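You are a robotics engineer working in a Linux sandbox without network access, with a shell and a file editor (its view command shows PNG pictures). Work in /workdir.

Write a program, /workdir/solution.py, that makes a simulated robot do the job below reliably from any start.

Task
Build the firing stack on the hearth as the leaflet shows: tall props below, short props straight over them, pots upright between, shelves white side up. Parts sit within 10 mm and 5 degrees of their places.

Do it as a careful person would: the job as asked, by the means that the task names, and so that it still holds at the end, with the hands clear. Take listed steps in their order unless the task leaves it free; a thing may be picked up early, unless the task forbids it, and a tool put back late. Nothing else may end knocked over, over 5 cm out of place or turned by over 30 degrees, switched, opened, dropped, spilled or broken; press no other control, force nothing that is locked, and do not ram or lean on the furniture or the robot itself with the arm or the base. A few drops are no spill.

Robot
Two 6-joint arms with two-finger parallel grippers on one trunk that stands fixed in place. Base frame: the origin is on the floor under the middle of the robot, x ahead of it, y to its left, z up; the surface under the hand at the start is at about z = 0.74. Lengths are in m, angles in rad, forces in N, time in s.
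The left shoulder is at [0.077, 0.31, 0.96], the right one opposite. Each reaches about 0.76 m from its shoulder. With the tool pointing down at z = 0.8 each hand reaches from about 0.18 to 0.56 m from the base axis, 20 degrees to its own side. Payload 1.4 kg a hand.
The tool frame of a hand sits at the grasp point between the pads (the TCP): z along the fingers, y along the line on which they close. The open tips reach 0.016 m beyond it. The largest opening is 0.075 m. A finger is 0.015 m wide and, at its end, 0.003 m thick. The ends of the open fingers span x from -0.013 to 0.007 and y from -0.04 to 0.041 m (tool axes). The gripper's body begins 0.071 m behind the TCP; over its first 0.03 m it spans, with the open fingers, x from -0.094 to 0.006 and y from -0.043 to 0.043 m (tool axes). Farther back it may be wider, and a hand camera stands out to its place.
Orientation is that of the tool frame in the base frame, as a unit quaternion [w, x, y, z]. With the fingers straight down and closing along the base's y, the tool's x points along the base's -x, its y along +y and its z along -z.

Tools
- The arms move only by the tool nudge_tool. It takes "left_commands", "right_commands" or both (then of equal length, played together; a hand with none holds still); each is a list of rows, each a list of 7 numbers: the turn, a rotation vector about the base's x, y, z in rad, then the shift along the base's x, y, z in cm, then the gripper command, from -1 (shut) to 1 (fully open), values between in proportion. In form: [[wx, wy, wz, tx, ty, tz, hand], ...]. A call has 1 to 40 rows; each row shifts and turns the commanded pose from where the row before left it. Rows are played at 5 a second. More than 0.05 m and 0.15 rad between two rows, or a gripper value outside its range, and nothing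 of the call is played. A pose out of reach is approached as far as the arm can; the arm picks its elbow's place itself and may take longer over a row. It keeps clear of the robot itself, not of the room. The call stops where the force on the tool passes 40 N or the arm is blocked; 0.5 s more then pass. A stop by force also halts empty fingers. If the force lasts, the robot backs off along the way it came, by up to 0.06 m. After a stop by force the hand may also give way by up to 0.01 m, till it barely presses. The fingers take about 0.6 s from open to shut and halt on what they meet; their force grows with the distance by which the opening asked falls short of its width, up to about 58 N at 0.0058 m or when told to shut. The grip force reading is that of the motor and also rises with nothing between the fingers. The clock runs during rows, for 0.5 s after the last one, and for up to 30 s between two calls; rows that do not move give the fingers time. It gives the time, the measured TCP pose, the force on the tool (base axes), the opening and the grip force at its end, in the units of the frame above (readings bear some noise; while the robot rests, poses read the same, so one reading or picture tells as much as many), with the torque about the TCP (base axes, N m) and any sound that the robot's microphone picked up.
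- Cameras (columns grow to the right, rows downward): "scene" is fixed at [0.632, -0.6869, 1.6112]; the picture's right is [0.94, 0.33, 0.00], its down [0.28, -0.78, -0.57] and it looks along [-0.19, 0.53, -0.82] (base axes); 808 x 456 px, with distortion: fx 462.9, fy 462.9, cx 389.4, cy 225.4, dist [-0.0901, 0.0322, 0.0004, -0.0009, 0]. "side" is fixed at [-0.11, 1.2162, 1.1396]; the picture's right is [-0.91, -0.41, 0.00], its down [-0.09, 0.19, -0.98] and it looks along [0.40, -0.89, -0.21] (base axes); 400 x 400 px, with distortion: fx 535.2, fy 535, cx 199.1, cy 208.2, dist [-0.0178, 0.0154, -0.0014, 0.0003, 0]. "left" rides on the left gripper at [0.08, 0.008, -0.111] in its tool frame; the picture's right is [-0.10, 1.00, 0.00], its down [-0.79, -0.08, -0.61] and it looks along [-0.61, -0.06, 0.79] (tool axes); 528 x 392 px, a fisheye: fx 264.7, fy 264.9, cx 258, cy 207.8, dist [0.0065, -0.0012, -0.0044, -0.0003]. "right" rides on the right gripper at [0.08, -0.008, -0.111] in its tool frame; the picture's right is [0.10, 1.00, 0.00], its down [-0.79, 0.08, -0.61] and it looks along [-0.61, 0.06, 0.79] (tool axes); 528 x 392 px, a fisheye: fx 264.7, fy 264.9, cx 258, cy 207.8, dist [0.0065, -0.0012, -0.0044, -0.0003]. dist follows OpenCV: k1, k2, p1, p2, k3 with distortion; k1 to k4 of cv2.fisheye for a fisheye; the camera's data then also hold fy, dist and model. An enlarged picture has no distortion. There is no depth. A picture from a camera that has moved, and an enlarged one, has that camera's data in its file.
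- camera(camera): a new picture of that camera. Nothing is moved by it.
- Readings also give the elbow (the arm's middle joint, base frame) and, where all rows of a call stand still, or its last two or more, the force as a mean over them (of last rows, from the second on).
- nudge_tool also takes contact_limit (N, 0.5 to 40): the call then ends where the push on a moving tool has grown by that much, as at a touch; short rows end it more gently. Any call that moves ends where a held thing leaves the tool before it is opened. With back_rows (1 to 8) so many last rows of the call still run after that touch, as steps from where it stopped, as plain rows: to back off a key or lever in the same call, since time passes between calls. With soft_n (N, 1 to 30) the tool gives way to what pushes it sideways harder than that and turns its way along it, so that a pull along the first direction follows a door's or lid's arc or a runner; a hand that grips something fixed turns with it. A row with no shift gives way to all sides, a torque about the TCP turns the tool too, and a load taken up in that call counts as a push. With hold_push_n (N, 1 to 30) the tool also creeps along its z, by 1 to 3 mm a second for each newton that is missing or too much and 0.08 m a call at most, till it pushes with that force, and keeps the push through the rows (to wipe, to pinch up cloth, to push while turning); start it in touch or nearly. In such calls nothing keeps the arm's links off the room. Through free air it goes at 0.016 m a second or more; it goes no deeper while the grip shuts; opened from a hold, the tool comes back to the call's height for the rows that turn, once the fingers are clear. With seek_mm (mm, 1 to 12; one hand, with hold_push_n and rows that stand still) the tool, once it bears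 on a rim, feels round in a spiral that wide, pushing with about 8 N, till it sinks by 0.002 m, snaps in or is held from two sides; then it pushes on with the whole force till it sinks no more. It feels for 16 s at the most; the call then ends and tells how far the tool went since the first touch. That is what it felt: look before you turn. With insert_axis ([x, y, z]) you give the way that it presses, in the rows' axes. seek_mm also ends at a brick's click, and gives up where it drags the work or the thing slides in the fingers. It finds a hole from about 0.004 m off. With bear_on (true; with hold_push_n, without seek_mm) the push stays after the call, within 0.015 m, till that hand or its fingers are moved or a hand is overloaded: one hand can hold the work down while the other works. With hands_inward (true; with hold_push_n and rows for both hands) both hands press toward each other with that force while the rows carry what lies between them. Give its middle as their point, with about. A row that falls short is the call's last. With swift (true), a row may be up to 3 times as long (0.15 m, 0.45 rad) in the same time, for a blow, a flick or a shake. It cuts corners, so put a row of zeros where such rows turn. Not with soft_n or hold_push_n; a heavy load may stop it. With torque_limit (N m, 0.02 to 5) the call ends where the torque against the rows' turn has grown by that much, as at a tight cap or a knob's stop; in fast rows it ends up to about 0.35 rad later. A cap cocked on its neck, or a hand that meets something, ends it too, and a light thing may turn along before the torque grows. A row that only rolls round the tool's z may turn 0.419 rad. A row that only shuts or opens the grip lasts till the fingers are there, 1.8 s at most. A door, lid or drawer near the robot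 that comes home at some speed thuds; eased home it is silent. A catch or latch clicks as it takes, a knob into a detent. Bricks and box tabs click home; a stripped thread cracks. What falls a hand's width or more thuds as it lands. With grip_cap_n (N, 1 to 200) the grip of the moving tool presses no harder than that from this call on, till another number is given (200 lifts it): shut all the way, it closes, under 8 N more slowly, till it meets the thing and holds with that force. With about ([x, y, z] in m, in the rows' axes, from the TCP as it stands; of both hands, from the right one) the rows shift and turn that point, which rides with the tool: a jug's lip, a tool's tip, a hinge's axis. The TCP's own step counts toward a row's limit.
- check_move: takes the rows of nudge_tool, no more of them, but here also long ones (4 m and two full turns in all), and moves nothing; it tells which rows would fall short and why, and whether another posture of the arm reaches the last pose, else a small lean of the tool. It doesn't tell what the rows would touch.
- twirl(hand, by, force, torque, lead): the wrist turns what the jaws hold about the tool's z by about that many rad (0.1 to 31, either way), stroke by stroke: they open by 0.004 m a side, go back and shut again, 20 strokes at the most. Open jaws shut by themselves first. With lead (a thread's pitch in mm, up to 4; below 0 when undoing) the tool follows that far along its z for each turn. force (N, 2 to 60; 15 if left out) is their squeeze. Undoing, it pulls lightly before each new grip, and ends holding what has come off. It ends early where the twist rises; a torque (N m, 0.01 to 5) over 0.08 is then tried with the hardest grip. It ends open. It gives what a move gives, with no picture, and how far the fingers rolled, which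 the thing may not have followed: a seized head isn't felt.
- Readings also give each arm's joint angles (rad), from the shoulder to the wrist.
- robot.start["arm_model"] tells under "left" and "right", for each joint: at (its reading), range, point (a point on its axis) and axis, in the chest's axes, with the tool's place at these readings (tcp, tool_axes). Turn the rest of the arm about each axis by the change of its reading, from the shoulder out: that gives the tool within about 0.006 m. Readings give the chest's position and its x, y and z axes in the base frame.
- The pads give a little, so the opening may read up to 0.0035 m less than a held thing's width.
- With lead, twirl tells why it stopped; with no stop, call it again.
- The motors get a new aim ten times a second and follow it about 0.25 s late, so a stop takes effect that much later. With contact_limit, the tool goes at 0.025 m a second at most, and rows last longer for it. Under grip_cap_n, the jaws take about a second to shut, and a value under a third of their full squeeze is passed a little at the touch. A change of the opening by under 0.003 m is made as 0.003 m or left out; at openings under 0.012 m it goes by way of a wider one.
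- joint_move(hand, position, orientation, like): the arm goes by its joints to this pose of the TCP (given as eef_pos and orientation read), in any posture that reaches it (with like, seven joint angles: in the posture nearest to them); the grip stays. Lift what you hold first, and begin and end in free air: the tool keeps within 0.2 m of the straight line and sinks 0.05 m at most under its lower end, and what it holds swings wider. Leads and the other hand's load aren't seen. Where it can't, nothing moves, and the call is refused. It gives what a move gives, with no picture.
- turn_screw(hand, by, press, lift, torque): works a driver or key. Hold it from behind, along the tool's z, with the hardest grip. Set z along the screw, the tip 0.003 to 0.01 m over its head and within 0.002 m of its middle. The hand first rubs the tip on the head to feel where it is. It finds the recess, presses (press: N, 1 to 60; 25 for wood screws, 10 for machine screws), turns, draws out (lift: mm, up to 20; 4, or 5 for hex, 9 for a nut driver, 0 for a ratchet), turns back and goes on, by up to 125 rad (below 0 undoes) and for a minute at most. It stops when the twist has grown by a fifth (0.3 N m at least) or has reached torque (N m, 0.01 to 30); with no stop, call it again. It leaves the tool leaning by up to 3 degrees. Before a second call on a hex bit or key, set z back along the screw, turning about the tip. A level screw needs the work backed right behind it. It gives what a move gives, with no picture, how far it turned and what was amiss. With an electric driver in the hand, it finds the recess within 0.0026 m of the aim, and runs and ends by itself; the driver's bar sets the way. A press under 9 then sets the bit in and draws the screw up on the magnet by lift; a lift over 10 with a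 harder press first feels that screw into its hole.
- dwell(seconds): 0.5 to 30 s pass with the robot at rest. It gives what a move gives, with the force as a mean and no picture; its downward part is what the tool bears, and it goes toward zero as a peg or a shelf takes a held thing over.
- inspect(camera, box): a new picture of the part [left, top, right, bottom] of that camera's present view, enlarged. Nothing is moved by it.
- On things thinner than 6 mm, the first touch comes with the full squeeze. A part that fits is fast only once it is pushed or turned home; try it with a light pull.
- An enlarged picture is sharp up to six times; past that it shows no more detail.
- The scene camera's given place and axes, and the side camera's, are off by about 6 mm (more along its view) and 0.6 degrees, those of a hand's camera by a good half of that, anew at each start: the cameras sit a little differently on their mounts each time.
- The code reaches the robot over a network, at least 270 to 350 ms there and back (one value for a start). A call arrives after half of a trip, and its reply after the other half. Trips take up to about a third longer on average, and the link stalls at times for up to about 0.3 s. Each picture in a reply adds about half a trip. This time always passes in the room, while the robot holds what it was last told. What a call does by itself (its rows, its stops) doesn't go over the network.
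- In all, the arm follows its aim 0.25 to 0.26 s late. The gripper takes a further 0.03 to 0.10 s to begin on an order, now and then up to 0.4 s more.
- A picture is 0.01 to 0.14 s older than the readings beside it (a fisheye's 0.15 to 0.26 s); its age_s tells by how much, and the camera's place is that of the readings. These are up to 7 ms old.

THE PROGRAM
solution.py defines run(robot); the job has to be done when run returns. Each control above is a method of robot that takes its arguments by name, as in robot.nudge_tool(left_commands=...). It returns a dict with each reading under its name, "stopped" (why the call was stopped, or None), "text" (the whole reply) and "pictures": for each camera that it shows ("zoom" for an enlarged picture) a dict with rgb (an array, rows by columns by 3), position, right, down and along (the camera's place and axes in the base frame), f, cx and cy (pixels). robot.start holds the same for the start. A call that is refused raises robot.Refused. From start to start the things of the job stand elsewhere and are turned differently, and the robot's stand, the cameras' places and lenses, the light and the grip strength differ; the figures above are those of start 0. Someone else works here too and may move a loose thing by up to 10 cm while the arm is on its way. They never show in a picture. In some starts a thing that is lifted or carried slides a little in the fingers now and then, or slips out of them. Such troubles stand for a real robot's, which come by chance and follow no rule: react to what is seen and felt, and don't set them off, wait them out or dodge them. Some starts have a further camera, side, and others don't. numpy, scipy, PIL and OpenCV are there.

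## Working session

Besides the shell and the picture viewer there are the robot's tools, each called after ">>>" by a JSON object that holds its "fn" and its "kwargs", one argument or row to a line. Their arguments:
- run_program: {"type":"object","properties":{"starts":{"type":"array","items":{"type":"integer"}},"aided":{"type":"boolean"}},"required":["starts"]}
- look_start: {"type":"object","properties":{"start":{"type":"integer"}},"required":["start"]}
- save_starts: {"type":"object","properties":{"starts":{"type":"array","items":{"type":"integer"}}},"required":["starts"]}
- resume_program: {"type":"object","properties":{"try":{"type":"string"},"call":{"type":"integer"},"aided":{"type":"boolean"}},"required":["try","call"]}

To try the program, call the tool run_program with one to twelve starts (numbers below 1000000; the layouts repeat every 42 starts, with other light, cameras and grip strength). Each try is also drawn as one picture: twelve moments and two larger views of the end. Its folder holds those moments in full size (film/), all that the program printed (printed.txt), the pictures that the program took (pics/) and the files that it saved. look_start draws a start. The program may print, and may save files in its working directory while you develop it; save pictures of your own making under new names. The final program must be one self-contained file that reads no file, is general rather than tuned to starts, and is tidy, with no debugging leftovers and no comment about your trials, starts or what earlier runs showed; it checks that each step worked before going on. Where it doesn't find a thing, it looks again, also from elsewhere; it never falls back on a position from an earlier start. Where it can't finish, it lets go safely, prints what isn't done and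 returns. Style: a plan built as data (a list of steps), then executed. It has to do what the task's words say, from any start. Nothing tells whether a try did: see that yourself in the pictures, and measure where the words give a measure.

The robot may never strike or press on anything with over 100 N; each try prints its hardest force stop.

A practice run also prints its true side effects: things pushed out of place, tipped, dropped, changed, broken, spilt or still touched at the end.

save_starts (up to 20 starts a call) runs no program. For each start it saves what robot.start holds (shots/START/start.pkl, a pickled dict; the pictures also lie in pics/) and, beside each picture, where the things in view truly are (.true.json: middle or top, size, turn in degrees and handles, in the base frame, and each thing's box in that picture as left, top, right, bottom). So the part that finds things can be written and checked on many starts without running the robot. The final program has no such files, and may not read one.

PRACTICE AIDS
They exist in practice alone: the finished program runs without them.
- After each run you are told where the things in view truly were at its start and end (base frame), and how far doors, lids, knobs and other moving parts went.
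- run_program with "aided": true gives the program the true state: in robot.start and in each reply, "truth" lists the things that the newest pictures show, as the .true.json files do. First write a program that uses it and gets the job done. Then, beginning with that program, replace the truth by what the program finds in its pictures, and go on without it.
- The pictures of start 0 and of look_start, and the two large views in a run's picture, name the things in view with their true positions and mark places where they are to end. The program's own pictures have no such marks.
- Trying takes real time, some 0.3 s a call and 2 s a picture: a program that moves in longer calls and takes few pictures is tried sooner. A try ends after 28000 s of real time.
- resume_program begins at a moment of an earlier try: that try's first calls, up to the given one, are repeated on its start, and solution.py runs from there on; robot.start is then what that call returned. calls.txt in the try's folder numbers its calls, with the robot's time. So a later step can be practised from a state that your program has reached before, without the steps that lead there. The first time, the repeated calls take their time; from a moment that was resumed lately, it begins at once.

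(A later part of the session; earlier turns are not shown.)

```bash
cd /workdir; cat src/h_job.py
```

```text
# ----------------------------------------------------------------------------------------- the job

@dataclass(frozen=True)
class Place:
    """A place in the stack: the kind that goes there, its bearing on the circle, and the height of its foot."""
    kind: str
    bearing: float | None   # degrees from the ring at the back; None for the middle
    level: float            # above the hearth's top

    def pose(self, hearth):
        spot = polar(0 if self.bearing is None else CIRCLE, (self.bearing or 0) * DEG, HEARTH_HEIGHT + self.level)
        return hearth.pose @ frame(spot)

    def __str__(self):
        where = "in the middle" if self.bearing is None else f"at {self.bearing} degrees"
        return f"a {self.kind} {where}, {self.level / MM:.0f} mm over the hearth"


def firing_stack():
    """The leaflet's places in its order; within a layer, those at the back come first."""
    places, level = [], 0.0
    for prop, ware in (("tall prop", "beaker"), ("short prop", "bowl")):
        places += [Place(prop, bearing, level) for bearing in (0, 120, 240)]
        places += [Place(ware, bearing, level) for bearing in (60, 300, 180)]
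        level += SHAPES[prop].height
        places.append(Place("shelf", None, level))
        level += SHAPES["shelf"].height
    return places + [Place("cone pack", 90, level), Place("vase", 270, level)]


STACK = firing_stack()
IN_PLACE, SQUARE = 6.5 * MM, 4 * DEG    # the task's 10 mm and 5 degrees, less what the measuring may be off by
SQUEEZE = {"shelf": 45, "tall prop": 25, "short prop": 25, "cone pack": 15, "beaker": 12, "bowl": 12, "vase": 12}
# Points to look at on each arm's side, from the hearth's middle, with the heading from which to do so.
SURVEY = ((-0.03, 0.02, 0), (0.1, 0.1, 0.6), (-0.14, 0.2, -0.3), (0.15, 0.3, 0), (0.05, 0.45, 0), (-0.1, 0.48, 0),
          (-0.18, 0.36, 0))


class Job:
    def __init__(self, robot):
        self.arms = [Arm(robot, hand) for hand in HANDS]
        self.bench = Bench()
        self.last_arm = self.arms[0]
        self.dice = np.random.default_rng(0)        # so that no search looks from the same places twice

    # ---- the state of the stack

    def occupant(self, place):
        for part in self.bench.of_kind(place.kind):
            miss = difference(part.pose, place.pose(self.bench.hearth))
            if part.stands and norm(miss[:3]) < IN_PLACE and (is_round(part.kind) or abs(miss[5]) < SQUARE):
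                return part
        return None

    def top_level(self):
        return max((place.level for place in STACK if self.occupant(place)), default=0.0)

    def is_filled(self, place):
        return place.level < self.top_level() or self.occupant(place) is not None

    def over_hearth(self, part):
        return norm(part.middle[:2] - self.bench.hearth.position[:2]) < self.bench.hearth.shape.radius

    def loose(self, kind=None):
        """The parts that are neither in their places nor built over."""
        placed, top = [self.occupant(place) for place in STACK], TABLE + HEARTH_HEIGHT + self.top_level()
        return [part for part in self.bench.parts if kind in (None, part.kind) and part not in placed
                and not (self.over_hearth(part) and part.middle[2] < top)]

    # ---- getting about

    def surroundings(self, **options):
        return [Obstacles(self.bench, arm, **options) for arm in self.arms]

    def travel(self, arm, goal, opening=0.0):
        """Bring the tool to a pose, or as near above it as is clear; the other arm makes way first."""
        for other in self.arms:
            if other is not arm:
                self.park(other)
        self.last_arm = arm
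        arm.follow(Obstacles(self.bench, arm).route(goal, arm.width if arm.held else max(arm.opening, opening)))

    def park(self, arm):
        rest = resting(arm.hand)
        if np.abs(arm.joints - rest).max() > 0.1:
            arm.follow(Obstacles(self.bench, arm).route(arm.tool_at(rest), arm.opening))

    # ---- looking

    def look(self, arm):
        """Take a picture where the arm is, and check the map against it."""
        view, missed = arm.view(), len(self.bench.missed)
        support = self.bench.register(view, arm)
        if len(self.bench.missed) > missed:
            raise Trouble(f"a {self.bench.missed[-1].kind} is not where it was")
        return view, support

    def confirm(self, arm, part):
        if not borne_out(self.look(arm)[1], [part], 0.45):
            self.bench.forget(part)
            raise Trouble(f"the {part.kind} is not seen where it should be")

    def view_of(self, arm, point, heading=0.0, pitch=12 * DEG, distance=0.33):
        """Go and take a picture of a point from about that side, slant and distance."""
        bearing = np.arctan2(*(point - shoulder_of(arm.hand))[1::-1]) + self.dice.normal(0, 0.1)
        choices = np.array(list(itertools.product(np.arange(-1.2, 1.21, 0.2), np.arange(0, 0.8, 0.12),
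                                                  (0.25, 0.29, 0.33, 0.38, 0.46))))
        axes = tool_axes(bearing + choices[:, 0], choices[:, 1])
        sight_lines = choices[:, 2:] * (axes @ unit(np.array([-0.25, 0, 1])))
        poses = frame(point - sight_lines - axes @ arm.mount[:3, 3], axes)
        joints = arm.joints_for(poses)
        cost = np.square((choices - (heading, pitch, distance)) / (0.5, 0.3, 0.07)).sum(1)
        gaps = Obstacles(self.bench, arm).gap(joints, FULL_OPENING, TABLE + 0.09)
        cost[(room(joints) < 0.06) | (gaps < 0.035)] = np.inf
        if np.isinf(cost.min()):
            return None
        self.travel(arm, poses[cost.argmin()])
        return arm.view()

    def views_round(self, arm, point, headings):
        """Pictures of the topmost surface at a point from several sides, fitted to the map."""
        views, point = [], np.r_[point[:2], self.bench.floor_at(point[None])]
        for heading in headings:
            view = self.view_of(arm, point, heading, self.dice.uniform(0, 0.4), 0.27)
            if view:
                self.bench.register(view, arm)
                views.append(view)
        return views

    def search(self):
        """Look for the lacking parts, in any stance: first round where they were last, then all over the bench."""
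        bench = self.bench
        points = [part.middle for part in bench.missed[:3]]
        tour = lattice((-0.09, 0.13), (-0.5, 0.5), 0.2) + bench.hearth.position
        for point in points + sorted(tour, key=lambda spot: norm(spot - points[0]) if points else spot[1]):
            if not bench.lacking():
                break
            arm = self.last_arm if abs(point[1]) < 0.08 else self.arms[int(point[1] < 0)]
            views = self.views_round(arm, point, (-0.9, 0, 0.9))
            for first in views if len(views) > 1 else ():
                bench.discover([first] + [view for view in views if view is not first], LEANING, point)
        bench.missed = []

    # ---- choosing

    def handiest(self, place):
        """The loose part to use for this place, with regard to the other open places of its layer."""
        parts = self.loose(place.kind)
        places = [place] + [other for other in STACK if (other.kind, other.level) == (place.kind, place.level)
                            and other != place and not self.is_filled(other)][:len(parts) - 1]
        takes = [Handlings(self.surroundings(but=[part]), place.kind, part.pose, True).least for part in parts]
        leaves = [Handlings(self.surroundings(), place.kind, p.pose(self.bench.hearth), False).least for p in places]
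        costs = np.array([[min((take + leave).min(), take.min() + leave.min() + DETOUR) for leave in leaves]
                          for take in takes])
        costs[:, 1:] = np.minimum(costs[:, 1:], 20)
        orders = itertools.permutations(range(len(parts)), len(places))
        return parts[min(orders, key=lambda order: costs[order, range(len(places))].sum())[0]]

    def setting_aside(self, part, later=None):
        """The best transfer of a part to a free spot on the bench, from which it can later go to its place."""
        now, transfer = self.surroundings(but=[part]), None
        if not is_upset(part):
            place = min((place for place in STACK if place.kind == part.kind), key=self.is_filled)
            leave = Handlings(self.surroundings(but=self.loose()), part.kind, place.pose(self.bench.hearth), False)
            transfer = stopover(self.bench, part, leave, now, later or now)
        if not (transfer or part.stands or part.kind == "shelf"):
            transfer = righting(self.bench, part, now)
        return transfer

    def unblocking(self, part):
        """A transfer that takes away a neighbour which keeps the fingers from this part, if there is one."""
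        grasps = (TURNING_GRASPS if is_upset(part) else GRASPS)[part.kind]
        nearest = sorted(self.loose(), key=lambda other: norm(other.middle - part.middle))
        for count in range(1, min(len(nearest), 5) + 1):
            take = Handlings(self.surroundings(but=nearest[:count]), part.kind, part.pose, True, grasps)
            if np.isfinite(take.least.min()):
                return self.setting_aside(nearest[count - 1]) if count > 1 else None
        return None

    def transfer_for(self, part, place):
        """The next transfer for a part: straight to this place if it belongs there, else by way of the bench."""
        direct = None
        if part.kind == place.kind and not is_upset(part):
            around = self.surroundings(but=[part])
            take = Handlings(around, part.kind, part.pose, True)
            leave = Handlings(around, part.kind, place.pose(self.bench.hearth), False)
            direct = Transfer(part, take, leave)
            if direct.cost < take.least.min() + leave.least.min() + DETOUR:
                return direct
            direct.cost -= 1
        return cheapest([direct, self.setting_aside(part)]) or self.unblocking(part)

    def choose(self, place):
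        """The transfer to make next for this place.  Parts that have fallen or stand on something come first."""
        if any(tilt_of(shelf.pose) > np.pi / 2 for shelf in self.loose("shelf")):
            raise Hopeless("a shelf has fallen white side down and cannot be turned over")
        strays = [part for part in self.loose() if not part.stands or part.position[2] > TABLE + BATTEN + 5 * MM]
        for part in sorted(strays, key=lambda stray: -stray.middle[2]):
            transfer = self.transfer_for(part, place)
            if transfer:
                return transfer
        if any(self.over_hearth(part) for part in strays):
            raise Trouble("a stray part could not be taken off the stack")
        if not self.loose(place.kind):
            raise Hopeless(f"no further {place.kind} was found")
        part = self.handiest(place)
        transfer = self.transfer_for(part, place)
        if not transfer:
            self.bench.forget(part)
            raise Trouble(f"no way was found to grasp the {place.kind}")
        return transfer

    def hemmed_in(self):
        """A transfer that brings forward a part which the growing stack would put out of reach, if there is one."""
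        for kind in list(dict.fromkeys(place.kind for place in STACK if not self.is_filled(place)))[1:]:
            index = max(i for i, place in enumerate(STACK) if place.kind == kind)
            top = TABLE + HEARTH_HEIGHT + max(place.level + SHAPES[place.kind].height for place in STACK[:index])
            gone = [part for part in self.loose() if all(place.kind != part.kind for place in STACK[index:])]
            for part in self.loose(kind) if kind != "shelf" else ():
                later = self.surroundings(but=gone + [part], stack_top=top)
                now, then = (Handlings(around, kind, part.pose, True).least.min()
                             for around in (self.surroundings(but=[part]), later))
                if then > max(DETOUR, now + 1.5) and (transfer := self.setting_aside(part, later)):
                    return transfer
        return None

    # ---- taking and setting down

    def take(self, transfer):
        arm, part, hold = transfer.arm, transfer.part, transfer.hold
        self.travel(arm, part.pose @ hold, transfer.opening)
        arm.open(transfer.opening)
        part.cov = part.cov + part.leeway(1 * MM, 1 * DEG)
        self.confirm(arm, part)
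        arm.settle(level_with(part.pose @ hold, arm.tool), 2.5 * MM, 0.02)
        clear = part.corners[:, 2].max() + 25 * MM
        if arm.tool[2, 3] > clear + 15 * MM:
            arm.glide(shifted(part.pose @ hold, (clear - (part.pose @ hold)[2, 3]) * UP), 0.012)
            self.confirm(arm, part)
        arm.settle(level_with(part.pose @ hold, arm.tool), 1.5 * MM, 0.02)
        arm.lower(part.pose @ hold)
        self.look(arm)
        if norm(difference(part.pose @ hold, arm.tool)[:3]) > 7 * MM:
            arm.relax()
            arm.bumps.append(part.pose @ hold)
            self.bench.forget(part)
            raise Trouble(f"the fingers were held up on their way round the {part.kind}")
        arm.settle(part.pose @ hold, 1.5 * MM, 1 * MM)
        self.bench.things.remove(part)
        arm.in_hand = inverse(arm.tool) @ part.pose
        arm.shut(part, SQUEEZE[part.kind])
        if abs(arm.width + 2 * MM - transfer.grasp.width) > 5 * MM:
            width = arm.width
            self.bench.missed.append(part)
            arm.open(transfer.opening)
            raise Trouble(f"the fingers closed to {width / MM:.0f} mm on the {part.kind}")
        # The pads centre the part and square it up; only its place along them and its swing stay as they were met.
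        met = difference(inverse(part.pose @ hold) @ arm.tool, np.eye(4)) * (1, 0, 1, 0, 1, 0)
        arm.in_hand = inverse(transfer.grasp.pose @ nudged(np.eye(4), met))

    def check_load(self, arm):
        """Look at the part in the hand and at what lies below it.  Returns how far it has slid and swung."""
        view, _ = self.look(arm)
        before, tool = arm.held.pose, view.pose @ inverse(arm.mount)
        track_load(arm.enlarge(view, arm.held), self.bench.things, arm.held, tool)
        arm.in_hand = inverse(tool) @ arm.held.pose
        return difference(arm.held.pose, before)

    def put(self, arm, end):
        """Set the held part down in that pose, feeling for its support, and check that it stays there."""
        part, foot = arm.held, carry(end, arm.held.shape.corners)[:, 2].min()

        def tool_for(height, aside=0.0):
            tool = end @ inverse(arm.in_hand)
            return shifted(tool, height * UP + aside * np.cross(tool[:3, 1], UP))

        def watch_load():
            slide = self.check_load(arm)
            if norm(slide[:3]) > 5 * MM or norm(slide[3:]) > 5 * DEG:
                if np.isinf(Obstacles(self.bench, arm).strain(tool_for(0), arm.width + 8 * MM, foot, 0.03)):
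                    raise Trouble(f"the {part.kind} has slid too far in the fingers to be set down there")

        self.travel(arm, tool_for(0))
        watch_load()
        if arm.tool[2, 3] < tool_for(10 * MM)[2, 3]:
            arm.glide(level_with(arm.tool, tool_for(12 * MM)))
        arm.settle(level_with(tool_for(0), arm.tool), 2 * MM, 0.02)
        arm.glide(tool_for(12 * MM), 0.012)
        for aside in (0, 3 * MM, -3 * MM):
            watch_load()
            arm.settle(tool_for(12 * MM, aside), 1.2 * MM, 5 * MM)
            arm.lower(tool_for(-5 * MM if foot < TABLE + MM else 0, aside))
            arm.relax()
            height = arm.tool[2, 3] - tool_for(0)[2, 3]
            if height < (8 * MM if foot < TABLE + MM or aside < 0 else 3.6 * MM):
                break
            arm.glide(shifted(arm.tool, 14 * MM * UP))
        else:
            arm.bumps.append(tool_for(0))
            raise Trouble(f"something keeps the {part.kind} from going down")
        part.pose = level_with(frame((arm.tool @ arm.in_hand)[:3, 3], end[:3, :3]), end)
        part.cov = part.leeway(2 * MM, 3 * DEG)
        self.bench.things.append(part)
        arm.open(arm.width + FINGER_ROOM)
        arm.glide(shifted(arm.tool, np.clip(0.93 - foot, 0.04, 0.06) * UP))
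        self.confirm(arm, part)

    def move(self, transfer):
        self.take(transfer)
        self.put(transfer.arm, transfer.end)

    def recover(self):
        """After any trouble: empty the hands, and find again what is missing from the map."""
        for arm in self.arms:
            if arm.lost:
                part, arm.lost = arm.lost, None
                floor = min(self.bench.floor_at(part.middle[None])[0], part.position[2])
                part.pose = upright(np.r_[part.middle[:2], floor], yaw_of(part.pose))
                self.bench.missed.insert(0, part)
            if arm.held:
                self.put(arm, unloading(self.bench, arm))
        if self.bench.missed:
            self.search()

    def let_go(self):
        """Lower whatever is still held on to what lies below it, open the fingers and take the arms away."""
        for arm in self.arms:
            if arm.held:
                with suppress(Trouble):
                    lowest = carry(arm.tool @ arm.in_hand, arm.held.shape.corners)[:, 2].min()
                    arm.lower(shifted(arm.tool, (TABLE - lowest) * UP))
                    arm.relax()
                with suppress(Trouble):
                    arm.open(arm.width + FINGER_ROOM)
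                    arm.glide(shifted(arm.tool, 0.08 * UP))
        with suppress(Trouble):
            self.clear()

    # ---- the steps

    def find_hearth(self):
        for x, arm in itertools.product((0.46, 0.55, 0.38), self.arms):
            side = side_of(arm.hand)
            view = self.view_of(arm, np.array([x, 0.03 * side, TABLE]), 0.4 * side, distance=0.38)
            if view and self.bench.find_hearth(view, arm):
                self.bench.register(view, arm)
                return

    def find_leaflet(self):
        """Unless the survey has shown it, look for the leaflet behind the hearth, so as to keep clear of it."""
        for y, arm in itertools.product((0.05, 0.2), self.arms):
            if not self.bench.of_kind("leaflet"):
                point = self.bench.hearth.position + (0.2, y * side_of(arm.hand), 0)
                view = self.view_of(arm, point, pitch=35 * DEG, distance=0.42)
                if view and self.bench.register(view, arm):
                    self.bench.find_leaflet(view)

    def survey(self):
        """Find all the parts, and let both arms learn where they are."""
        bench, views = self.bench, []
        for arm, (x, y, heading) in itertools.product(self.arms, SURVEY):
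            side = side_of(arm.hand)
            view = self.view_of(arm, bench.hearth.position + (x, side * y, 0), side * heading)
            if view:
                arm.measure_fingers(view)
                if bench.register(view, arm):
                    views.insert(0, view)
                    if not bench.of_kind("leaflet"):
                        bench.find_leaflet(view)
                    bench.discover(views)
        if not views:
            raise Trouble("no picture could be matched to the hearth")
        bench.adjust(views)
        for first in views:
            bench.discover([first] + [view for view in views if view is not first])
        bench.missed = []
        self.search()
        bench.battens = [shelf.position for shelf in bench.of_kind("shelf")]

    def make_room(self):
        for _ in range(4):
            transfer = self.hemmed_in()
            if not transfer:
                break
            self.move(transfer)

    def fill(self, place):
        for _ in range(3):
            if not self.is_filled(place) and not self.loose(place.kind):
                self.search()
        if not self.is_filled(place):
            self.move(self.choose(place))

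    def inspect(self):
        """Look over the stack from two sides; a part of its top layer that is not plainly seen is sought anew."""
        layer = [self.occupant(place) for place in STACK if place.level == self.top_level() and self.occupant(place)]
        views = self.views_round(self.last_arm, self.bench.hearth.position, (-0.7, 0.7))
        for part in layer:
            pose = part.pose
            if not any(borne_out(fit([view], self.bench.things, [part], [2])[0], [part], 0.45)
                       for view in views if part in self.bench.things):
                self.bench.forget(part)
            part.pose = pose

    def clear(self):
        for arm in self.arms:
            self.park(arm)


@dataclass
class Step:
    name: str
    do: Callable
    holds: Callable = lambda: True      # whether what the step is to bring about is the case
    attempts: int = 0


MOST_ATTEMPTS = 12


def build_plan(job):
    plan = [Step("find the hearth", job.find_hearth, lambda: job.bench.hearth is not None),
            Step("find the parts", job.survey),
            Step("find the leaflet", job.find_leaflet)]
    for kind, layer in itertools.groupby(STACK, key=lambda place: place.kind):
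        if kind == "shelf":
            plan.append(Step("look over what the shelf is to cover", job.inspect))
        plan.append(Step("bring forward what the stack would hem in", job.make_room))
        plan += [Step(f"set {place}", partial(job.fill, place), partial(job.is_filled, place)) for place in layer]
    return plan + [Step("look over the finished stack", job.inspect), Step("take the hands clear", job.clear)]


def execute(plan, job):
    """Work through the plan, going back to any step that no longer holds.  Returns the steps that are not done."""
    index = 0
    while index < len(plan) and plan[index].attempts < MOST_ATTEMPTS:
        plan[index].attempts += 1
        try:
            job.recover()
            index = next((i for i in range(index) if not plan[i].holds()), index)
            plan[index].do()
            index += plan[index].holds()
        except Exception as trouble:
            print(f"{plan[index].name}: {trouble}")
            if isinstance(trouble, Hopeless):
                break
    return plan[index:]


def run(robot):
    job = Job(robot)
    left = execute(build_plan(job), job)
    if left:
        job.let_go()
        print("Not done:", *(step.name for step in left), sep="\n  ")
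    else:
        print("The firing stack is built.")
```

```bash
cd /workdir; cat src/g_plan.py; cat dev/dbg.py
```

```text
# ---------------------------------------------------------------------------------------- planning

KILN = (0.36, -0.53, 0.15, 1.12)        # from the hearth's middle: x, y; then its radius and top
ROBOT_PLATE = Block(box((-100, 165), (-440, 440), (0, 855)), "hand")
LEAFLET_SPACE = Block([(x, y, z) for y in (-235, 235) for x, z in ((-4, 0), (154, 255), (250, 0))], "paper")


def finger_spheres():
    """Points on the faces of the shut fingers: place in the tool frame, radius, and the way that each opens."""
    points = []
    for z in (16.6, 12, 7, 2, -3, -9, -15, -22, -30, -39, -48, -58):
        least, thick = (np.interp(-z, -FINGER[:, 0], FINGER[:, column]) for column in (1, 2))
        for part in np.linspace(0, 1, 2 + int((FINGER_EDGE - least) / (8 if z > -25 else 16))):
            x = FINGER_EDGE + part * (least - FINGER_EDGE)
            for y in [thick * (1 - 0.3 * part) + 0.5] + [0] * (part in (0, 1)):
                points += [(x * MM, side * y * MM, z * MM, 0, side) for side in (-1, 1)]
    return np.array(points)


def body_spheres():
    """The same for the rest of the hand: its body, the fingers' slides, the motors, the camera and its stalk."""
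    spheres = [(x, y, -73, 21, 0) for x in (-79, -56, -32, -9) for y in (-28, 0, 28)]
    spheres += [(x, 9 * side, -73, 21, side) for x in (-79, -56, -32, -9) for side in (-1, 1)]
    spheres += [(-44, 0, -105, 36, 0), (-44, 0, -135, 36, 0), (-44, 0, -166, 48, 0), (-74, 0, -98, 24, 0)]
    spheres += [(88, y, -121, 22, 0) for y in (-8, 8)] + [(x, 0, -126, 13, 0) for x in (0, 16, 32, 48, 64)]
    return np.array(spheres) * [MM, MM, MM, MM, 1]


FINGER_SPHERES, BODY_SPHERES = finger_spheres(), body_spheres()


def arm_spheres(hand, joints):
    """Centres and radii of spheres round the forearm, the wrist, and the motor that stands out in front of it."""
    _, elbow, wrist, centre = np.moveaxis(forward(hand, joints)[1], 1, 0)
    link = unit(centre - wrist)
    front = np.cross(link, upright((0, 0, 0), joints[:, 0])[:, :3, 1])
    points = [wrist + part * (elbow - wrist) for part in (0, 0.25, 0.5)]
    points += [centre - 8 * MM * link + out * front for out in (40 * MM, 68 * MM)]
    return np.stack(points, 1), np.array([55, 45, 45, 45, 47]) * MM


def resting(hand):
    """The joints at which an arm waits, turned away to its own side."""
    return np.array([0.9 * side_of(hand), 0.0, 1.7, 1.2, 0.0, 0.0])


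def load_spheres(arm):
    """Points on both ends of the part in the hand, in the tool frame."""
    if not arm.held:
        return np.zeros((0, 5))
    shape = arm.held.shape
    points = [polar(r, a, z) for z in (0, shape.height) for r in np.arange(shape.radius, 0, -0.03)
              for a in np.linspace(0, 2 * np.pi, 8 + int(r / 0.004), endpoint=False)]
    return np.c_[carry(arm.in_hand, points), np.zeros((len(points), 2))]


class Obstacles:
    """All that one arm has to keep clear of, as columns (x, y, radius, top) and convex blocks."""

    def __init__(self, bench, arm, but=(), stack_top=None):
        self.arm = arm
        self.columns = [(*shoulder_of(hand)[:2], 0.055, 1.0) for hand in HANDS] + [(-0.03, 0, 0.04, 2.0)]
        other = HANDS[arm.hand == "left"]
        self.columns += [(*place[:2], 0.08, place[2] + 0.08) for place in forward(other, resting(other))[1][1:]]
        self.blocks = [(np.eye(4), ROBOT_PLATE)]
        if bench.hearth:
            self.columns.append((*(bench.hearth.position[:2] + KILN[:2]), *KILN[2:]))
        if stack_top:
            self.columns.append((*bench.hearth.position[:2], SHAPES["shelf"].radius, stack_top))
        for thing in bench.things + bench.missed:
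            if thing.kind == "leaflet":
                self.blocks.append((inverse(thing.pose), LEAFLET_SPACE))
            elif thing not in but:
                axis = carry(thing.pose, np.outer((0, 0.5, 1), UP) * thing.shape.height)
                top = axis[:, 2].max() + thing.shape.radius * np.sin(tilt_of(thing.pose))
                spots = axis if norm(axis[2, :2] - axis[0, :2]) > 4 * MM else axis[1:2]
                self.columns += [(*spot[:2], thing.shape.radius, top) for spot in spots]

    def gap(self, joints, opening, floor=TABLE, foot=None):
        """The least distance from the arm and its load to anything, for each set of joints.

        Where foot gives the height on which a part rests, the load is left out and the fingers may go that low.
        """
        spheres = np.vstack([FINGER_SPHERES, BODY_SPHERES] + ([] if foot else [load_spheres(self.arm)]))
        slide = np.multiply.outer(opening / 2, np.outer(spheres[:, 4], (0, 1, 0)))
        points, under_fingers = carry(self.arm.tool_at(joints), spheres[:, :3] + slide), np.inf
        if foot:
            heights = points[:, :len(FINGER_SPHERES), 2]
            under_fingers = 4.5 * MM + 2 * (heights.min(1) - foot)
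            np.maximum(heights, foot + 0.02, out=heights)
        centres, radii = arm_spheres(self.arm.hand, joints)
        points, radii = np.hstack([points, centres]), np.r_[spheres[:, 3], radii]
        gaps = points[..., 2] - floor
        low, high = points.min((0, 1), initial=9), points.max((0, 1), initial=-9)
        for x, y, radius, top in self.columns:
            if norm(np.clip((x, y), low[:2], high[:2]) - (x, y)) < radius + 0.08 and top > low[2] - 0.08:
                aside, above = np.hypot(points[..., 0] - x, points[..., 1] - y) - radius, points[..., 2] - top
                gaps = np.minimum(gaps, np.hypot(np.maximum(aside, 0), np.maximum(above, 0))
                                  + np.minimum(np.maximum(aside, above), 0))
        for into, block in self.blocks:
            gaps = np.minimum(gaps, (carry(into, points) @ block.normals.T + block.offsets).max(-1))
        return np.minimum((gaps - radii).min(-1, initial=1), under_fingers)

    def strain(self, poses, openings, foot, lift):
        """How awkward each tool pose is for taking or leaving a part whose foot is that high; inf if unfit."""
        flat, openings = poses.reshape(-1, 4, 4), np.broadcast_to(openings, poses.shape[:-2]).ravel()
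        joints = self.arm.joints_for(flat)
        slack = np.minimum(room(joints), 0.03 + room(self.arm.joints_for(shifted(flat, lift * UP))))
        usable, cost = (slack > 0.03) & (np.abs(flat[:, 2, 1]) < 0.27), np.full(len(flat), np.inf)
        gap = self.gap(joints[usable], openings[usable], foot=foot)
        cost[usable] = (np.where(gap > 2 * MM, (6 * MM / np.maximum(gap, MM)) ** 2, np.inf)
                        + (0.07 / slack[usable]) ** 2 + joints[usable] ** 2 @ (0.05, 0, 0, 0, 0.3, 0.1))
        for bump in self.arm.bumps:
            step = difference(flat, bump)
            cost += 5 * ((norm(step[:, :3]) < 0.02) & (norm(step[:, 3:]) < 0.25))
        return cost.reshape(poses.shape[:-2])

    def route(self, goal, opening):
        """Legs that go straight up, across, and straight down till just clear above the goal pose."""
        arm, heights = self.arm, np.outer(np.arange(0, 0.3, 0.01), UP)
        ups, downs = (arm.joints_for(shifted(pose, heights)) for pose in (arm.tool, goal))
        ups[0] = arm.joints
        ups = ups[:1 + np.argmin(np.r_[room(ups[1:]) > -0.01, False])]
        downs = downs[:np.argmin(np.r_[room(downs) > 0, False])]
        way = np.linspace(0, 1, 28)[:, None]
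        bends = [np.array([0, -up, fold, up - fold - lean, 0, 0])
                 for up in (0, 0.12, 0.25, 0.45) for fold in (0, -0.25, 0.3) for lean in (0, 0.3)]
        for margin, floor in ((25 * MM, TABLE + 0.07), (20 * MM, TABLE), (12 * MM, TABLE), (5 * MM, TABLE)):
            starts, ends = (np.flatnonzero(self.gap(leg, opening, floor) > margin) for leg in (ups, downs))
            options = sorted(itertools.product(starts[:12:3], ends[:12:3], bends),
                             key=lambda option: 0.04 * (option[0] + option[1]) + 1.5 * norm(option[2]))
            for i, j, bend in options:
                across = ups[i] + way * (downs[j] - ups[i]) + np.sin(np.pi * way) * bend
                across = np.clip(across, JOINT_LOW, JOINT_HIGH)
                if self.gap(across, opening, floor).min() > 0.8 * margin:
                    return ups[:i + 1], across, downs[ends[0]:j + 1][::-1]
        raise Trouble("no free way for the arm")


@dataclass
class Grasp:
    pose: np.ndarray        # of the tool, in the part's frame
    width: float
    cost: float


@dataclass
class Way:
    """A way for the fingers to lie across a part (mm and degrees)."""
    width: float
    yaw: float = 0
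    ahead: float = 0
    aside: float = 0
    lean: float = 0


# A shelf is held across its ring, with one finger in the hole.  A cone pack is held by its pat; where it
# stands close behind something, by the pat's far end, with the hand leaning to one side.
WAYS = {
    "tall prop": [Way(24.9)], "short prop": [Way(24.9)], "beaker": [Way(45)], "bowl": [Way(48)], "vase": [Way(46)],
    "shelf": [Way(56, aside=53.5), Way(56, aside=-53.5)],
    "cone pack": [Way(20, 0), Way(20, 180), Way(44, 90), Way(44, 270)]
    + [Way(20, yaw, ahead=15, lean=lean) for yaw in (0, 180) for lean in (-14, -10, 10, 14)],
}
# For each kind (mm): the heights of the finger tips over its foot when it stands, the better one first.
TIPS = {"tall prop": (32, 46), "short prop": (14, 24), "beaker": (35, 43), "bowl": (9, 16), "vase": (6,),
        "cone pack": (2.5,), "shelf": (1.5,)}
# The same for a part that has fallen over, measured along its axis.
WAISTS = {"tall prop": (37, 55), "short prop": (22, 33), "beaker": (36, 48), "bowl": (22,), "vase": (26,),
          "cone pack": (10,)}
PAD_MIDDLE, PAD_END = np.array([-3, 0, 4]) * MM, np.array([1, 0, 11]) * MM
FINGER_ROOM = 13 * MM                   # by this much the fingers open wider than the part
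DETOUR = 3.0                            # the cost of setting a part down on the way


def grasps_for(kind):
    """Poses in which to hold an upright part."""
    tips = TIPS[kind]
    corners = np.array([(FINGER_EDGE, 0, FINGER[0, 0]), (FINGER[0, 1], 0, FINGER[0, 0])]) * MM
    for tip, way, pitch in itertools.product(tips, WAYS[kind], (0, 10, 20, 28, 33, 37, 42, 47, 52, 57)):
        axes = tool_axes(way.yaw * DEG, pitch * DEG, way.lean * DEG)
        position = polar(way.ahead * MM, way.yaw * DEG) + (0, way.aside * MM, 0)
        position -= axes @ (PAD_END if tips[0] < 5 else PAD_MIDDLE)
        position[2] = (tip + abs(axes[2, 1]) * way.width / 2) * MM - (corners @ axes[2]).min()
        cost = ((pitch - 15) / 35) ** 2 + 0.4 * tips.index(tip) + 0.6 * abs(way.lean)
        yield Grasp(frame(position, axes), way.width * MM, cost)


def turning_grasps_for(kind):
    """Poses in which to hold a part aslant, so that the wrist can turn it between standing, lying and upside down."""
    slants = (10, 22, 32, 38, 45, 52, 58, 70) + (125, 135, 145) * (kind in POTS)
    for waist, way, slant, sign in itertools.product(WAISTS[kind], WAYS[kind][:4], slants, (1, -1)):
        axes = tool_axes(way.yaw * DEG, sign * slant * DEG)
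        shy = 0 if is_round(kind) else polar(4 * MM * sign, way.yaw * DEG)
        yield Grasp(frame(waist * MM * UP - shy - axes @ PAD_END, axes), way.width * MM, 0.0)


def endwise_grasps_for(kind):
    """Poses in which to hold a lying part by its two ends, which serve to lay it down somewhere handier."""
    shape = SHAPES[kind]
    if is_round(kind) and shape.height + FINGER_ROOM < FULL_OPENING:
        for side in (1, -1):
            axes = tool_axes(0, 0, side * np.pi / 2)
            on_axis = (-3 * MM, 0, FINGER[0, 0] * MM - shape.radius + 4 * MM)
            yield Grasp(frame(shape.height / 2 * UP - axes @ on_axis, axes), shape.height, 2.0)


GRASPS = {kind: list(grasps_for(kind)) for kind in STOCK}
TURNING_GRASPS = {kind: [*turning_grasps_for(kind), *endwise_grasps_for(kind)] for kind in WAISTS}
FULL_CIRCLE = np.arange(0, 360, 10) * DEG
SKEWS = np.arange(-30, 31, 10) * DEG    # closing fingers square up a cone pack that they meet this much askew


def is_upset(part):
    """Whether a part has to be turned before it can be held in the usual way."""
    return tilt_of(part.pose) > 20 * DEG and part.kind != "shelf"


class Handlings:
    """The cost of each arm, grasp and turning of the part, for taking or leaving it at one pose."""

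    def __init__(self, surroundings, kind, pose, taking, grasps=None, any_way_round=False):
        self.arms, self.grasps, self.pose = [each.arm for each in surroundings], grasps or GRASPS[kind], pose
        self.turns, extra, level = FULL_CIRCLE, 0, tilt_of(pose) < 20 * DEG
        widths = np.array([[grasp.width] for grasp in self.grasps])
        if not is_round(kind) and not (any_way_round and level):
            self.turns = SKEWS if taking and level else np.zeros(1)
            extra = (self.turns / np.where(widths < 0.03, 15 * DEG, 3 * DEG)) ** 2
            widths = widths + 2 * SHAPES[kind].radius * np.abs(np.sin(self.turns))
        self.openings = np.minimum(widths + FINGER_ROOM, FULL_OPENING) + 0 * self.turns
        self.tools = pose @ upright((0, 0, 0), self.turns) @ np.array([[grasp.pose] for grasp in self.grasps])
        foot = carry(pose, SHAPES[kind].corners)[:, 2].min()
        lift = 0.04 if taking else np.clip(0.93 - foot, 0.04, 0.1)
        self.costs = np.array([each.strain(self.tools, self.openings, foot, lift) for each in surroundings])
        self.costs += extra + np.array([[grasp.cost / 2] for grasp in self.grasps])

    @property
    def least(self):
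        """The cost of each arm and grasp at its best turning."""
        return self.costs.min(-1)

    def end(self, arm, grasp):
        """The part's pose, turned to suit that arm and grasp (both are indices)."""
        return self.pose @ upright((0, 0, 0), self.turns[self.costs[arm, grasp].argmin()])


class Transfer:
    """The best way for one arm to take a part and set it down; its cost is infinite if there is none."""

    def __init__(self, part, take, leave, cost_after=0.0):
        costs = take.least + leave.least
        a, g = np.unravel_index(costs.argmin(), costs.shape)
        turning = take.costs[a, g].argmin()
        self.part, self.arm, self.grasp, self.cost = part, take.arms[a], take.grasps[g], costs.min() + cost_after
        self.hold = inverse(part.pose) @ take.tools[g, turning]     # the tool in the part's frame
        self.opening, self.end = take.openings[g, turning], leave.end(a, g)


def cheapest(transfers):
    return min((t for t in transfers if t and np.isfinite(t.cost)), key=lambda t: t.cost, default=None)


def roomy_spots(bench, part, count):
    """Shifts from the origin to spots on the bench with room for the part, the handiest first."""
    def reach(thing):
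        return thing.shape.radius if thing.stands else thing.shape.bound

    spots = lattice((BENCH_FRONT + 0.05, 0.1), (-0.48, 0.48), 0.03) + bench.hearth.position * [1, 1, 0]
    taken = [(thing.middle, reach(thing)) for thing in bench.parts + [bench.hearth] if thing is not part]
    taken += [(batten, SHAPES["shelf"].radius) for batten in bench.battens]
    free = np.min([norm(spots[:, :2] - middle[:2]) - radius for middle, radius in taken], 0) - reach(part)
    merit = np.minimum(free, 0.07) - 0.1 * norm(spots[:, :2] - (0.38, 0)) - 0.05 * norm(spots - part.position)
    merit[free < 0.02] = -np.inf
    chosen = []
    while len(chosen) < count and np.isfinite(merit.max()):
        chosen.append(spots[merit.argmax()])
        merit[norm(spots - chosen[-1]) < 0.06] = -np.inf
    return chosen


ON_BENCH = upright((0, 0, TABLE))


def stopover(bench, part, leave, now, later):
    """The best transfer to a free spot on the bench, from which the part can later go on to where it is left."""
    take, best = Handlings(now, part.kind, part.pose, True), None
    for tried, spot in enumerate(roomy_spots(bench, part, 14)):
        if best and best.cost < take.least.min() + leave.least.min() + 1 + 0.3 * tried:
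            break
        down, up = (Handlings(around, part.kind, shifted(ON_BENCH, spot), taking, any_way_round=True)
                    for around, taking in ((now, False), (later, True)))
        onward = (up.costs + leave.least[..., None]).min((0, 1))
        down.costs += onward.min() if is_round(part.kind) else onward
        best = cheapest([best, Transfer(part, take, down)])
    return best


def lying_poses(kind, spots):
    return [shifted(pose, spot) for spot in spots for pose in laid(kind, [POTS.get(kind, 90)], 45)]


def righting(bench, part, around):
    """The best transfer that stands a fallen part up, or else lays it down so that the next one can."""
    kind, grasps, spots = part.kind, TURNING_GRASPS[part.kind], roomy_spots(bench, part, 16)
    poses = [part.pose] + [end_for_end(part)] * kind.endswith("prop")
    takes = [Handlings(around, kind, pose, True, grasps) for pose in poses]
    if not spots or np.isinf(min(take.least.min() for take in takes)):
        return None
    ups = [Handlings(around, kind, shifted(ON_BENCH, spot), False, grasps, True) for spot in spots]
    best = cheapest(Transfer(part, take, up) for take in takes for up in ups)
    if best and best.cost < 4 * DETOUR:
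        return best
    onward = np.min([up.least for up in ups], 0)
    downs = [Handlings(around, kind, pose, False, grasps) for pose in lying_poses(kind, spots[:6])]
    return cheapest([best] + [Transfer(part, take, down, (down.least + onward).min() + DETOUR)
                              for take in takes for down in downs])


def unloading(bench, arm):
    """A pose on the bench in which the part in the hand can be left: standing if that can be done, else lying."""
    kind, grasps = arm.held.kind, [Grasp(inverse(arm.in_hand), arm.width, 0.0)]
    spots, around = roomy_spots(bench, arm.held, 16), [Obstacles(bench, arm)]
    for poses in ([shifted(ON_BENCH, spot) for spot in spots], lying_poses(kind, spots) * (kind != "shelf")):
        leaves = [Handlings(around, kind, pose, False, grasps, True) for pose in poses]
        best = min(leaves, key=lambda leave: leave.least.min(), default=None)
        if best and np.isfinite(best.least.min()):
            return best.end(0, 0)
    raise Trouble(f"no spot was found on which to leave the {kind}")


# ======================================================================== development logging
import pickle, time, traceback, sys
np.set_printoptions(precision=1, suppress=True, linewidth=200)
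_LOG = []; _run = run; _JOB = []; _T = [0.0, None]; _S = {}; _CFG = dict(drop=0.7, most=3, rows=(5, 9), far=0.52, keep=True, kinds=None)
_KIND={'tall kiln prop':'tall prop','short kiln prop':'short prop','raw blue beaker':'beaker','raw pink bowl':'bowl','kiln shelf':'shelf','raw green vase':'vase','cone pack':'cone pack'}
_U = np.r_[[1e3] * 3, [1 / DEG] * 3]
import builtins
def print(*a, **k):
    builtins.print(*a, **k)
    e = sys.exc_info()[1]
    if e is not None and not isinstance(e, (Trouble, Hopeless)): builtins.print('CRASH', traceback.format_exc().replace('\n', '\n!'))
class _Spy:
    def __init__(s, r): s.r = r; s.start = r.start; s.Refused = r.Refused; s.n = 0; s.pics = 0; s.drops = 0; s.rng = np.random.default_rng(int(abs(r.start['left_eef_pos'][0]) * 1e4) + _CFG.get('seed', 0))
    def __getattr__(s, name):
        f = getattr(s.r, name)
        def g(**k):
            fake = False
            if name == 'nudge_tool' and _S.pop('carry', None) and s.drops < _CFG['most'] and s.rng.random() < _CFG['drop']:
                key = list(k)[0]; R = np.array(k[key]); a = _JOB[0].arms[key[0] == 'r']; n = s.rng.integers(*_CFG['rows'])
                if a.held and n + 3 < len(R) and norm((a.tool[:3, 3] - shoulder_of(a.hand))[:2]) > _CFG['far'] and tilt_of(a.tool @ a.in_hand) < .3 and (_CFG['kinds'] is None or a.held.kind in _CFG['kinds']):
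                    R = np.vstack([R[:n + 2], np.zeros((4, 7))]); R[n:, 6] = min(1, 2 * (a.width + .008) / FULL_OPENING - 1); R[-2:, 6] = -1; k = {key: R.tolist()}; fake = True; s.drops += 1; print('FORCED DROP row', n)
            r = f(**k); s.n += 1; _T[0] = r.get('time', 0)
            if fake: r['stopped'] = 'the held thing left the tool'
            if name in ('camera', 'inspect'): _T[1] = r.get('truth'); s.pics += 1
            _LOG.append((name, k, r))
            if name == 'nudge_tool' and _JOB:
                h = 'left' if 'left_commands' in k else 'right'; a = _JOB[0].arms[h == 'right']; R = np.array(k[h + '_commands']); j = joints_from(r, h)
                T = a.tool_at(j)
                print(f"   #{s.n} t{_T[0]:.0f} {h[0]} {_S.get('m')} n{len(R)} cmd", R[:, 3:6].sum(0) * 10, 'did', difference(T, a.tool)[:3] * 1e3, 'at', T[:3, 3] * 1e3, 'lag', difference(a.tool_at(a.aim + a.sag(j)) if a.in_hand is not None or not a.held else T, T)[:3] * 1e3, 'F', np.array(r[h + '_contact_force']), f"w{r[h+'_width']*1e3:.1f} g{r[h+'_finger_force']}", r['stopped'] or '', *[l for l in r['text'].split('\n') if 'ound' in l or 'hud' in l])
            return r
        return g
def _wrap(cls, name, after=None, before=None):
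    f = getattr(cls, name)
    def g(*a, **k):
        if before: before(*a, **k)
        r = f(*a, **k)
        if after: after(r, *a, **k)
        return r
    setattr(cls, name, g)
def _true(t):
    c = [o for o in (_T[1] or []) if _KIND.get(o['name']) == t.kind]
    if not c: return ''
    H = _JOB[0].bench.hearth.position; G = np.array([round(H[0] / .05 + .2) * .05 - .01, round(H[1] / .05) * .05, TABLE]); m = t.middle - H + G
    o = min(c, key=lambda o: norm(np.array(o['centre']) - m)); return f"err{(m - o['centre']) * 1e3} tilt {tilt_of(t.pose) / DEG:.1f}/{o['tilt']}" + (f" yaw {yaw_of(t.pose)/DEG:.0f}/{o['yaw']}" if t.kind == 'cone pack' else '')
def _reg0(b, v, a): _S['p'] = v.pose; _S['th'] = list(b.things)
def _reg(s, b, v, a):
    _S['s'] = s; _S['v'] = v
    _LOG.append(('view', dict(pose=v.pose, things=[(t.kind, t.pose) for t in b.things], missed=[(t.kind, t.pose) for t in b.missed], held=a.held and (a.held.kind, a.held.pose), hand=a.hand, mount=a.mount, width=a.width), None))
    low = [(t.kind, c) for (_, t), c in s.items() if c[0] > 20 and c[1] < .4 * c[0]]
    print(f"   look{len([1 for e in _LOG if e[0] == 'view']) - 1} {a.hand[0]}", tally(s, _S['th']), 'corr', difference(v.pose @ inverse(a.mount), _S['p'] @ inverse(a.mount)) * _U, 'LOW' if low else '', *low)
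_wrap(Bench, 'register', _reg, _reg0)
_wrap(Bench, 'forget', None, lambda b, p: print('FORGET', p.kind, p.middle * 1e3, _true(p)))
_wrap(Job, '__init__', lambda r, j, *a: _JOB.append(j))
def _found(r, b, views, manners=1, near=None):
    if manners > 1: _LOG.append(('discover', dict(n=len(views)), None))
    if r or manners > 1: print('   found' if manners == 1 else f'FOUND cpu {time.process_time():.0f}', *[(t.kind, (t.middle * 1e3).round().tolist(), _true(t), tally(fit(views, b.things, [Thing(t.kind, t.pose)], [2])[0], b.things).tolist() if 0 else '') for t in r])
_wrap(Bench, 'discover', _found)
_wrap(Job, 'survey', lambda r, j: print('SURVEY lacking', j.bench.lacking(), 'hearth', j.bench.hearth.position * 1e3, f'{yaw_of(j.bench.hearth.pose) / DEG:.1f}', 'leaflet', [((t.position - j.bench.hearth.position) * 1e3, round(yaw_of(t.pose) / DEG)) for t in j.bench.of_kind('leaflet')], 'mounts', *[np.median(a.mounts, 0)[:3] * 1e3 for a in j.arms]))
_wrap(Job, 'search', None, lambda j: j.bench.lacking() and print('SEARCH', j.bench.lacking(), f'cpu {time.process_time():.0f}'))
_wrap(Job, 'confirm', lambda r, j, a, p: print('   confirm', p.kind, tally(_S['s'], [p]), 'rel', (p.position - j.bench.hearth.position) * 1e3, _true(p)))
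def _load(r, j, a):
    print('   load slid', r * _U, _true(a.held)); _LOG.append(('zoom', dict(in_hand=_S['ih']), None))
_wrap(Job, 'check_load', _load, lambda j, a: _S.update(ih=a.in_hand))
_pit = lambda T: (180 - tilt_of(T) / DEG) * np.sign(1e-9 - T[2, 0])
_wrap(Job, 'take', None, lambda j, t: print(f"TAKE {t.part.kind} {t.arm.hand} pitch {_pit(t.part.pose @ t.hold):.0f}/{_pit(t.end @ t.grasp.pose):.0f} tilt {tilt_of(t.part.pose) / DEG:.0f}/{tilt_of(t.end) / DEG:.0f} cost {t.cost:.1f} at", t.part.position * 1e3, f'cpu {time.process_time():.0f}'))
def _put0(j, a, end): print('PUT', end[:3, 3] * 1e3); _S['part'] = a.held; _S['carry'] = True
_wrap(Job, 'put', lambda r, j, a, end: print(f"DONE {_S['part'].kind} off", difference(_S['part'].pose, end) * _U), _put0)
for _m in ('follow', 'settle', 'lower', 'relax', 'open', 'shut'): _wrap(Arm, _m, lambda r, *a, **k: _S.update(m='glide'), lambda *a, _m=_m, **k: _S.update(m=_m))
def run(robot):
    spy = _Spy(robot); out = sys.stdout; sys.stdout = open('log.txt', 'w', buffering=1)
    try: _run(spy)
    except Exception: traceback.print_exc(file=sys.stdout)
    for e in _LOG:
        if e[2]: e[2].pop('text', None)
    if _CFG['keep']: pickle.dump((robot.start, _LOG), open('log.pkl', 'wb'))
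    end = ('END calls', spy.n, 'pics', spy.pics, 'filled', sum(_JOB[0].occupant(p) is not None for p in STACK), f'cpu {time.process_time():.0f}')
    print(*end); sys.stdout.close(); sys.stdout = out; print(*end)
```

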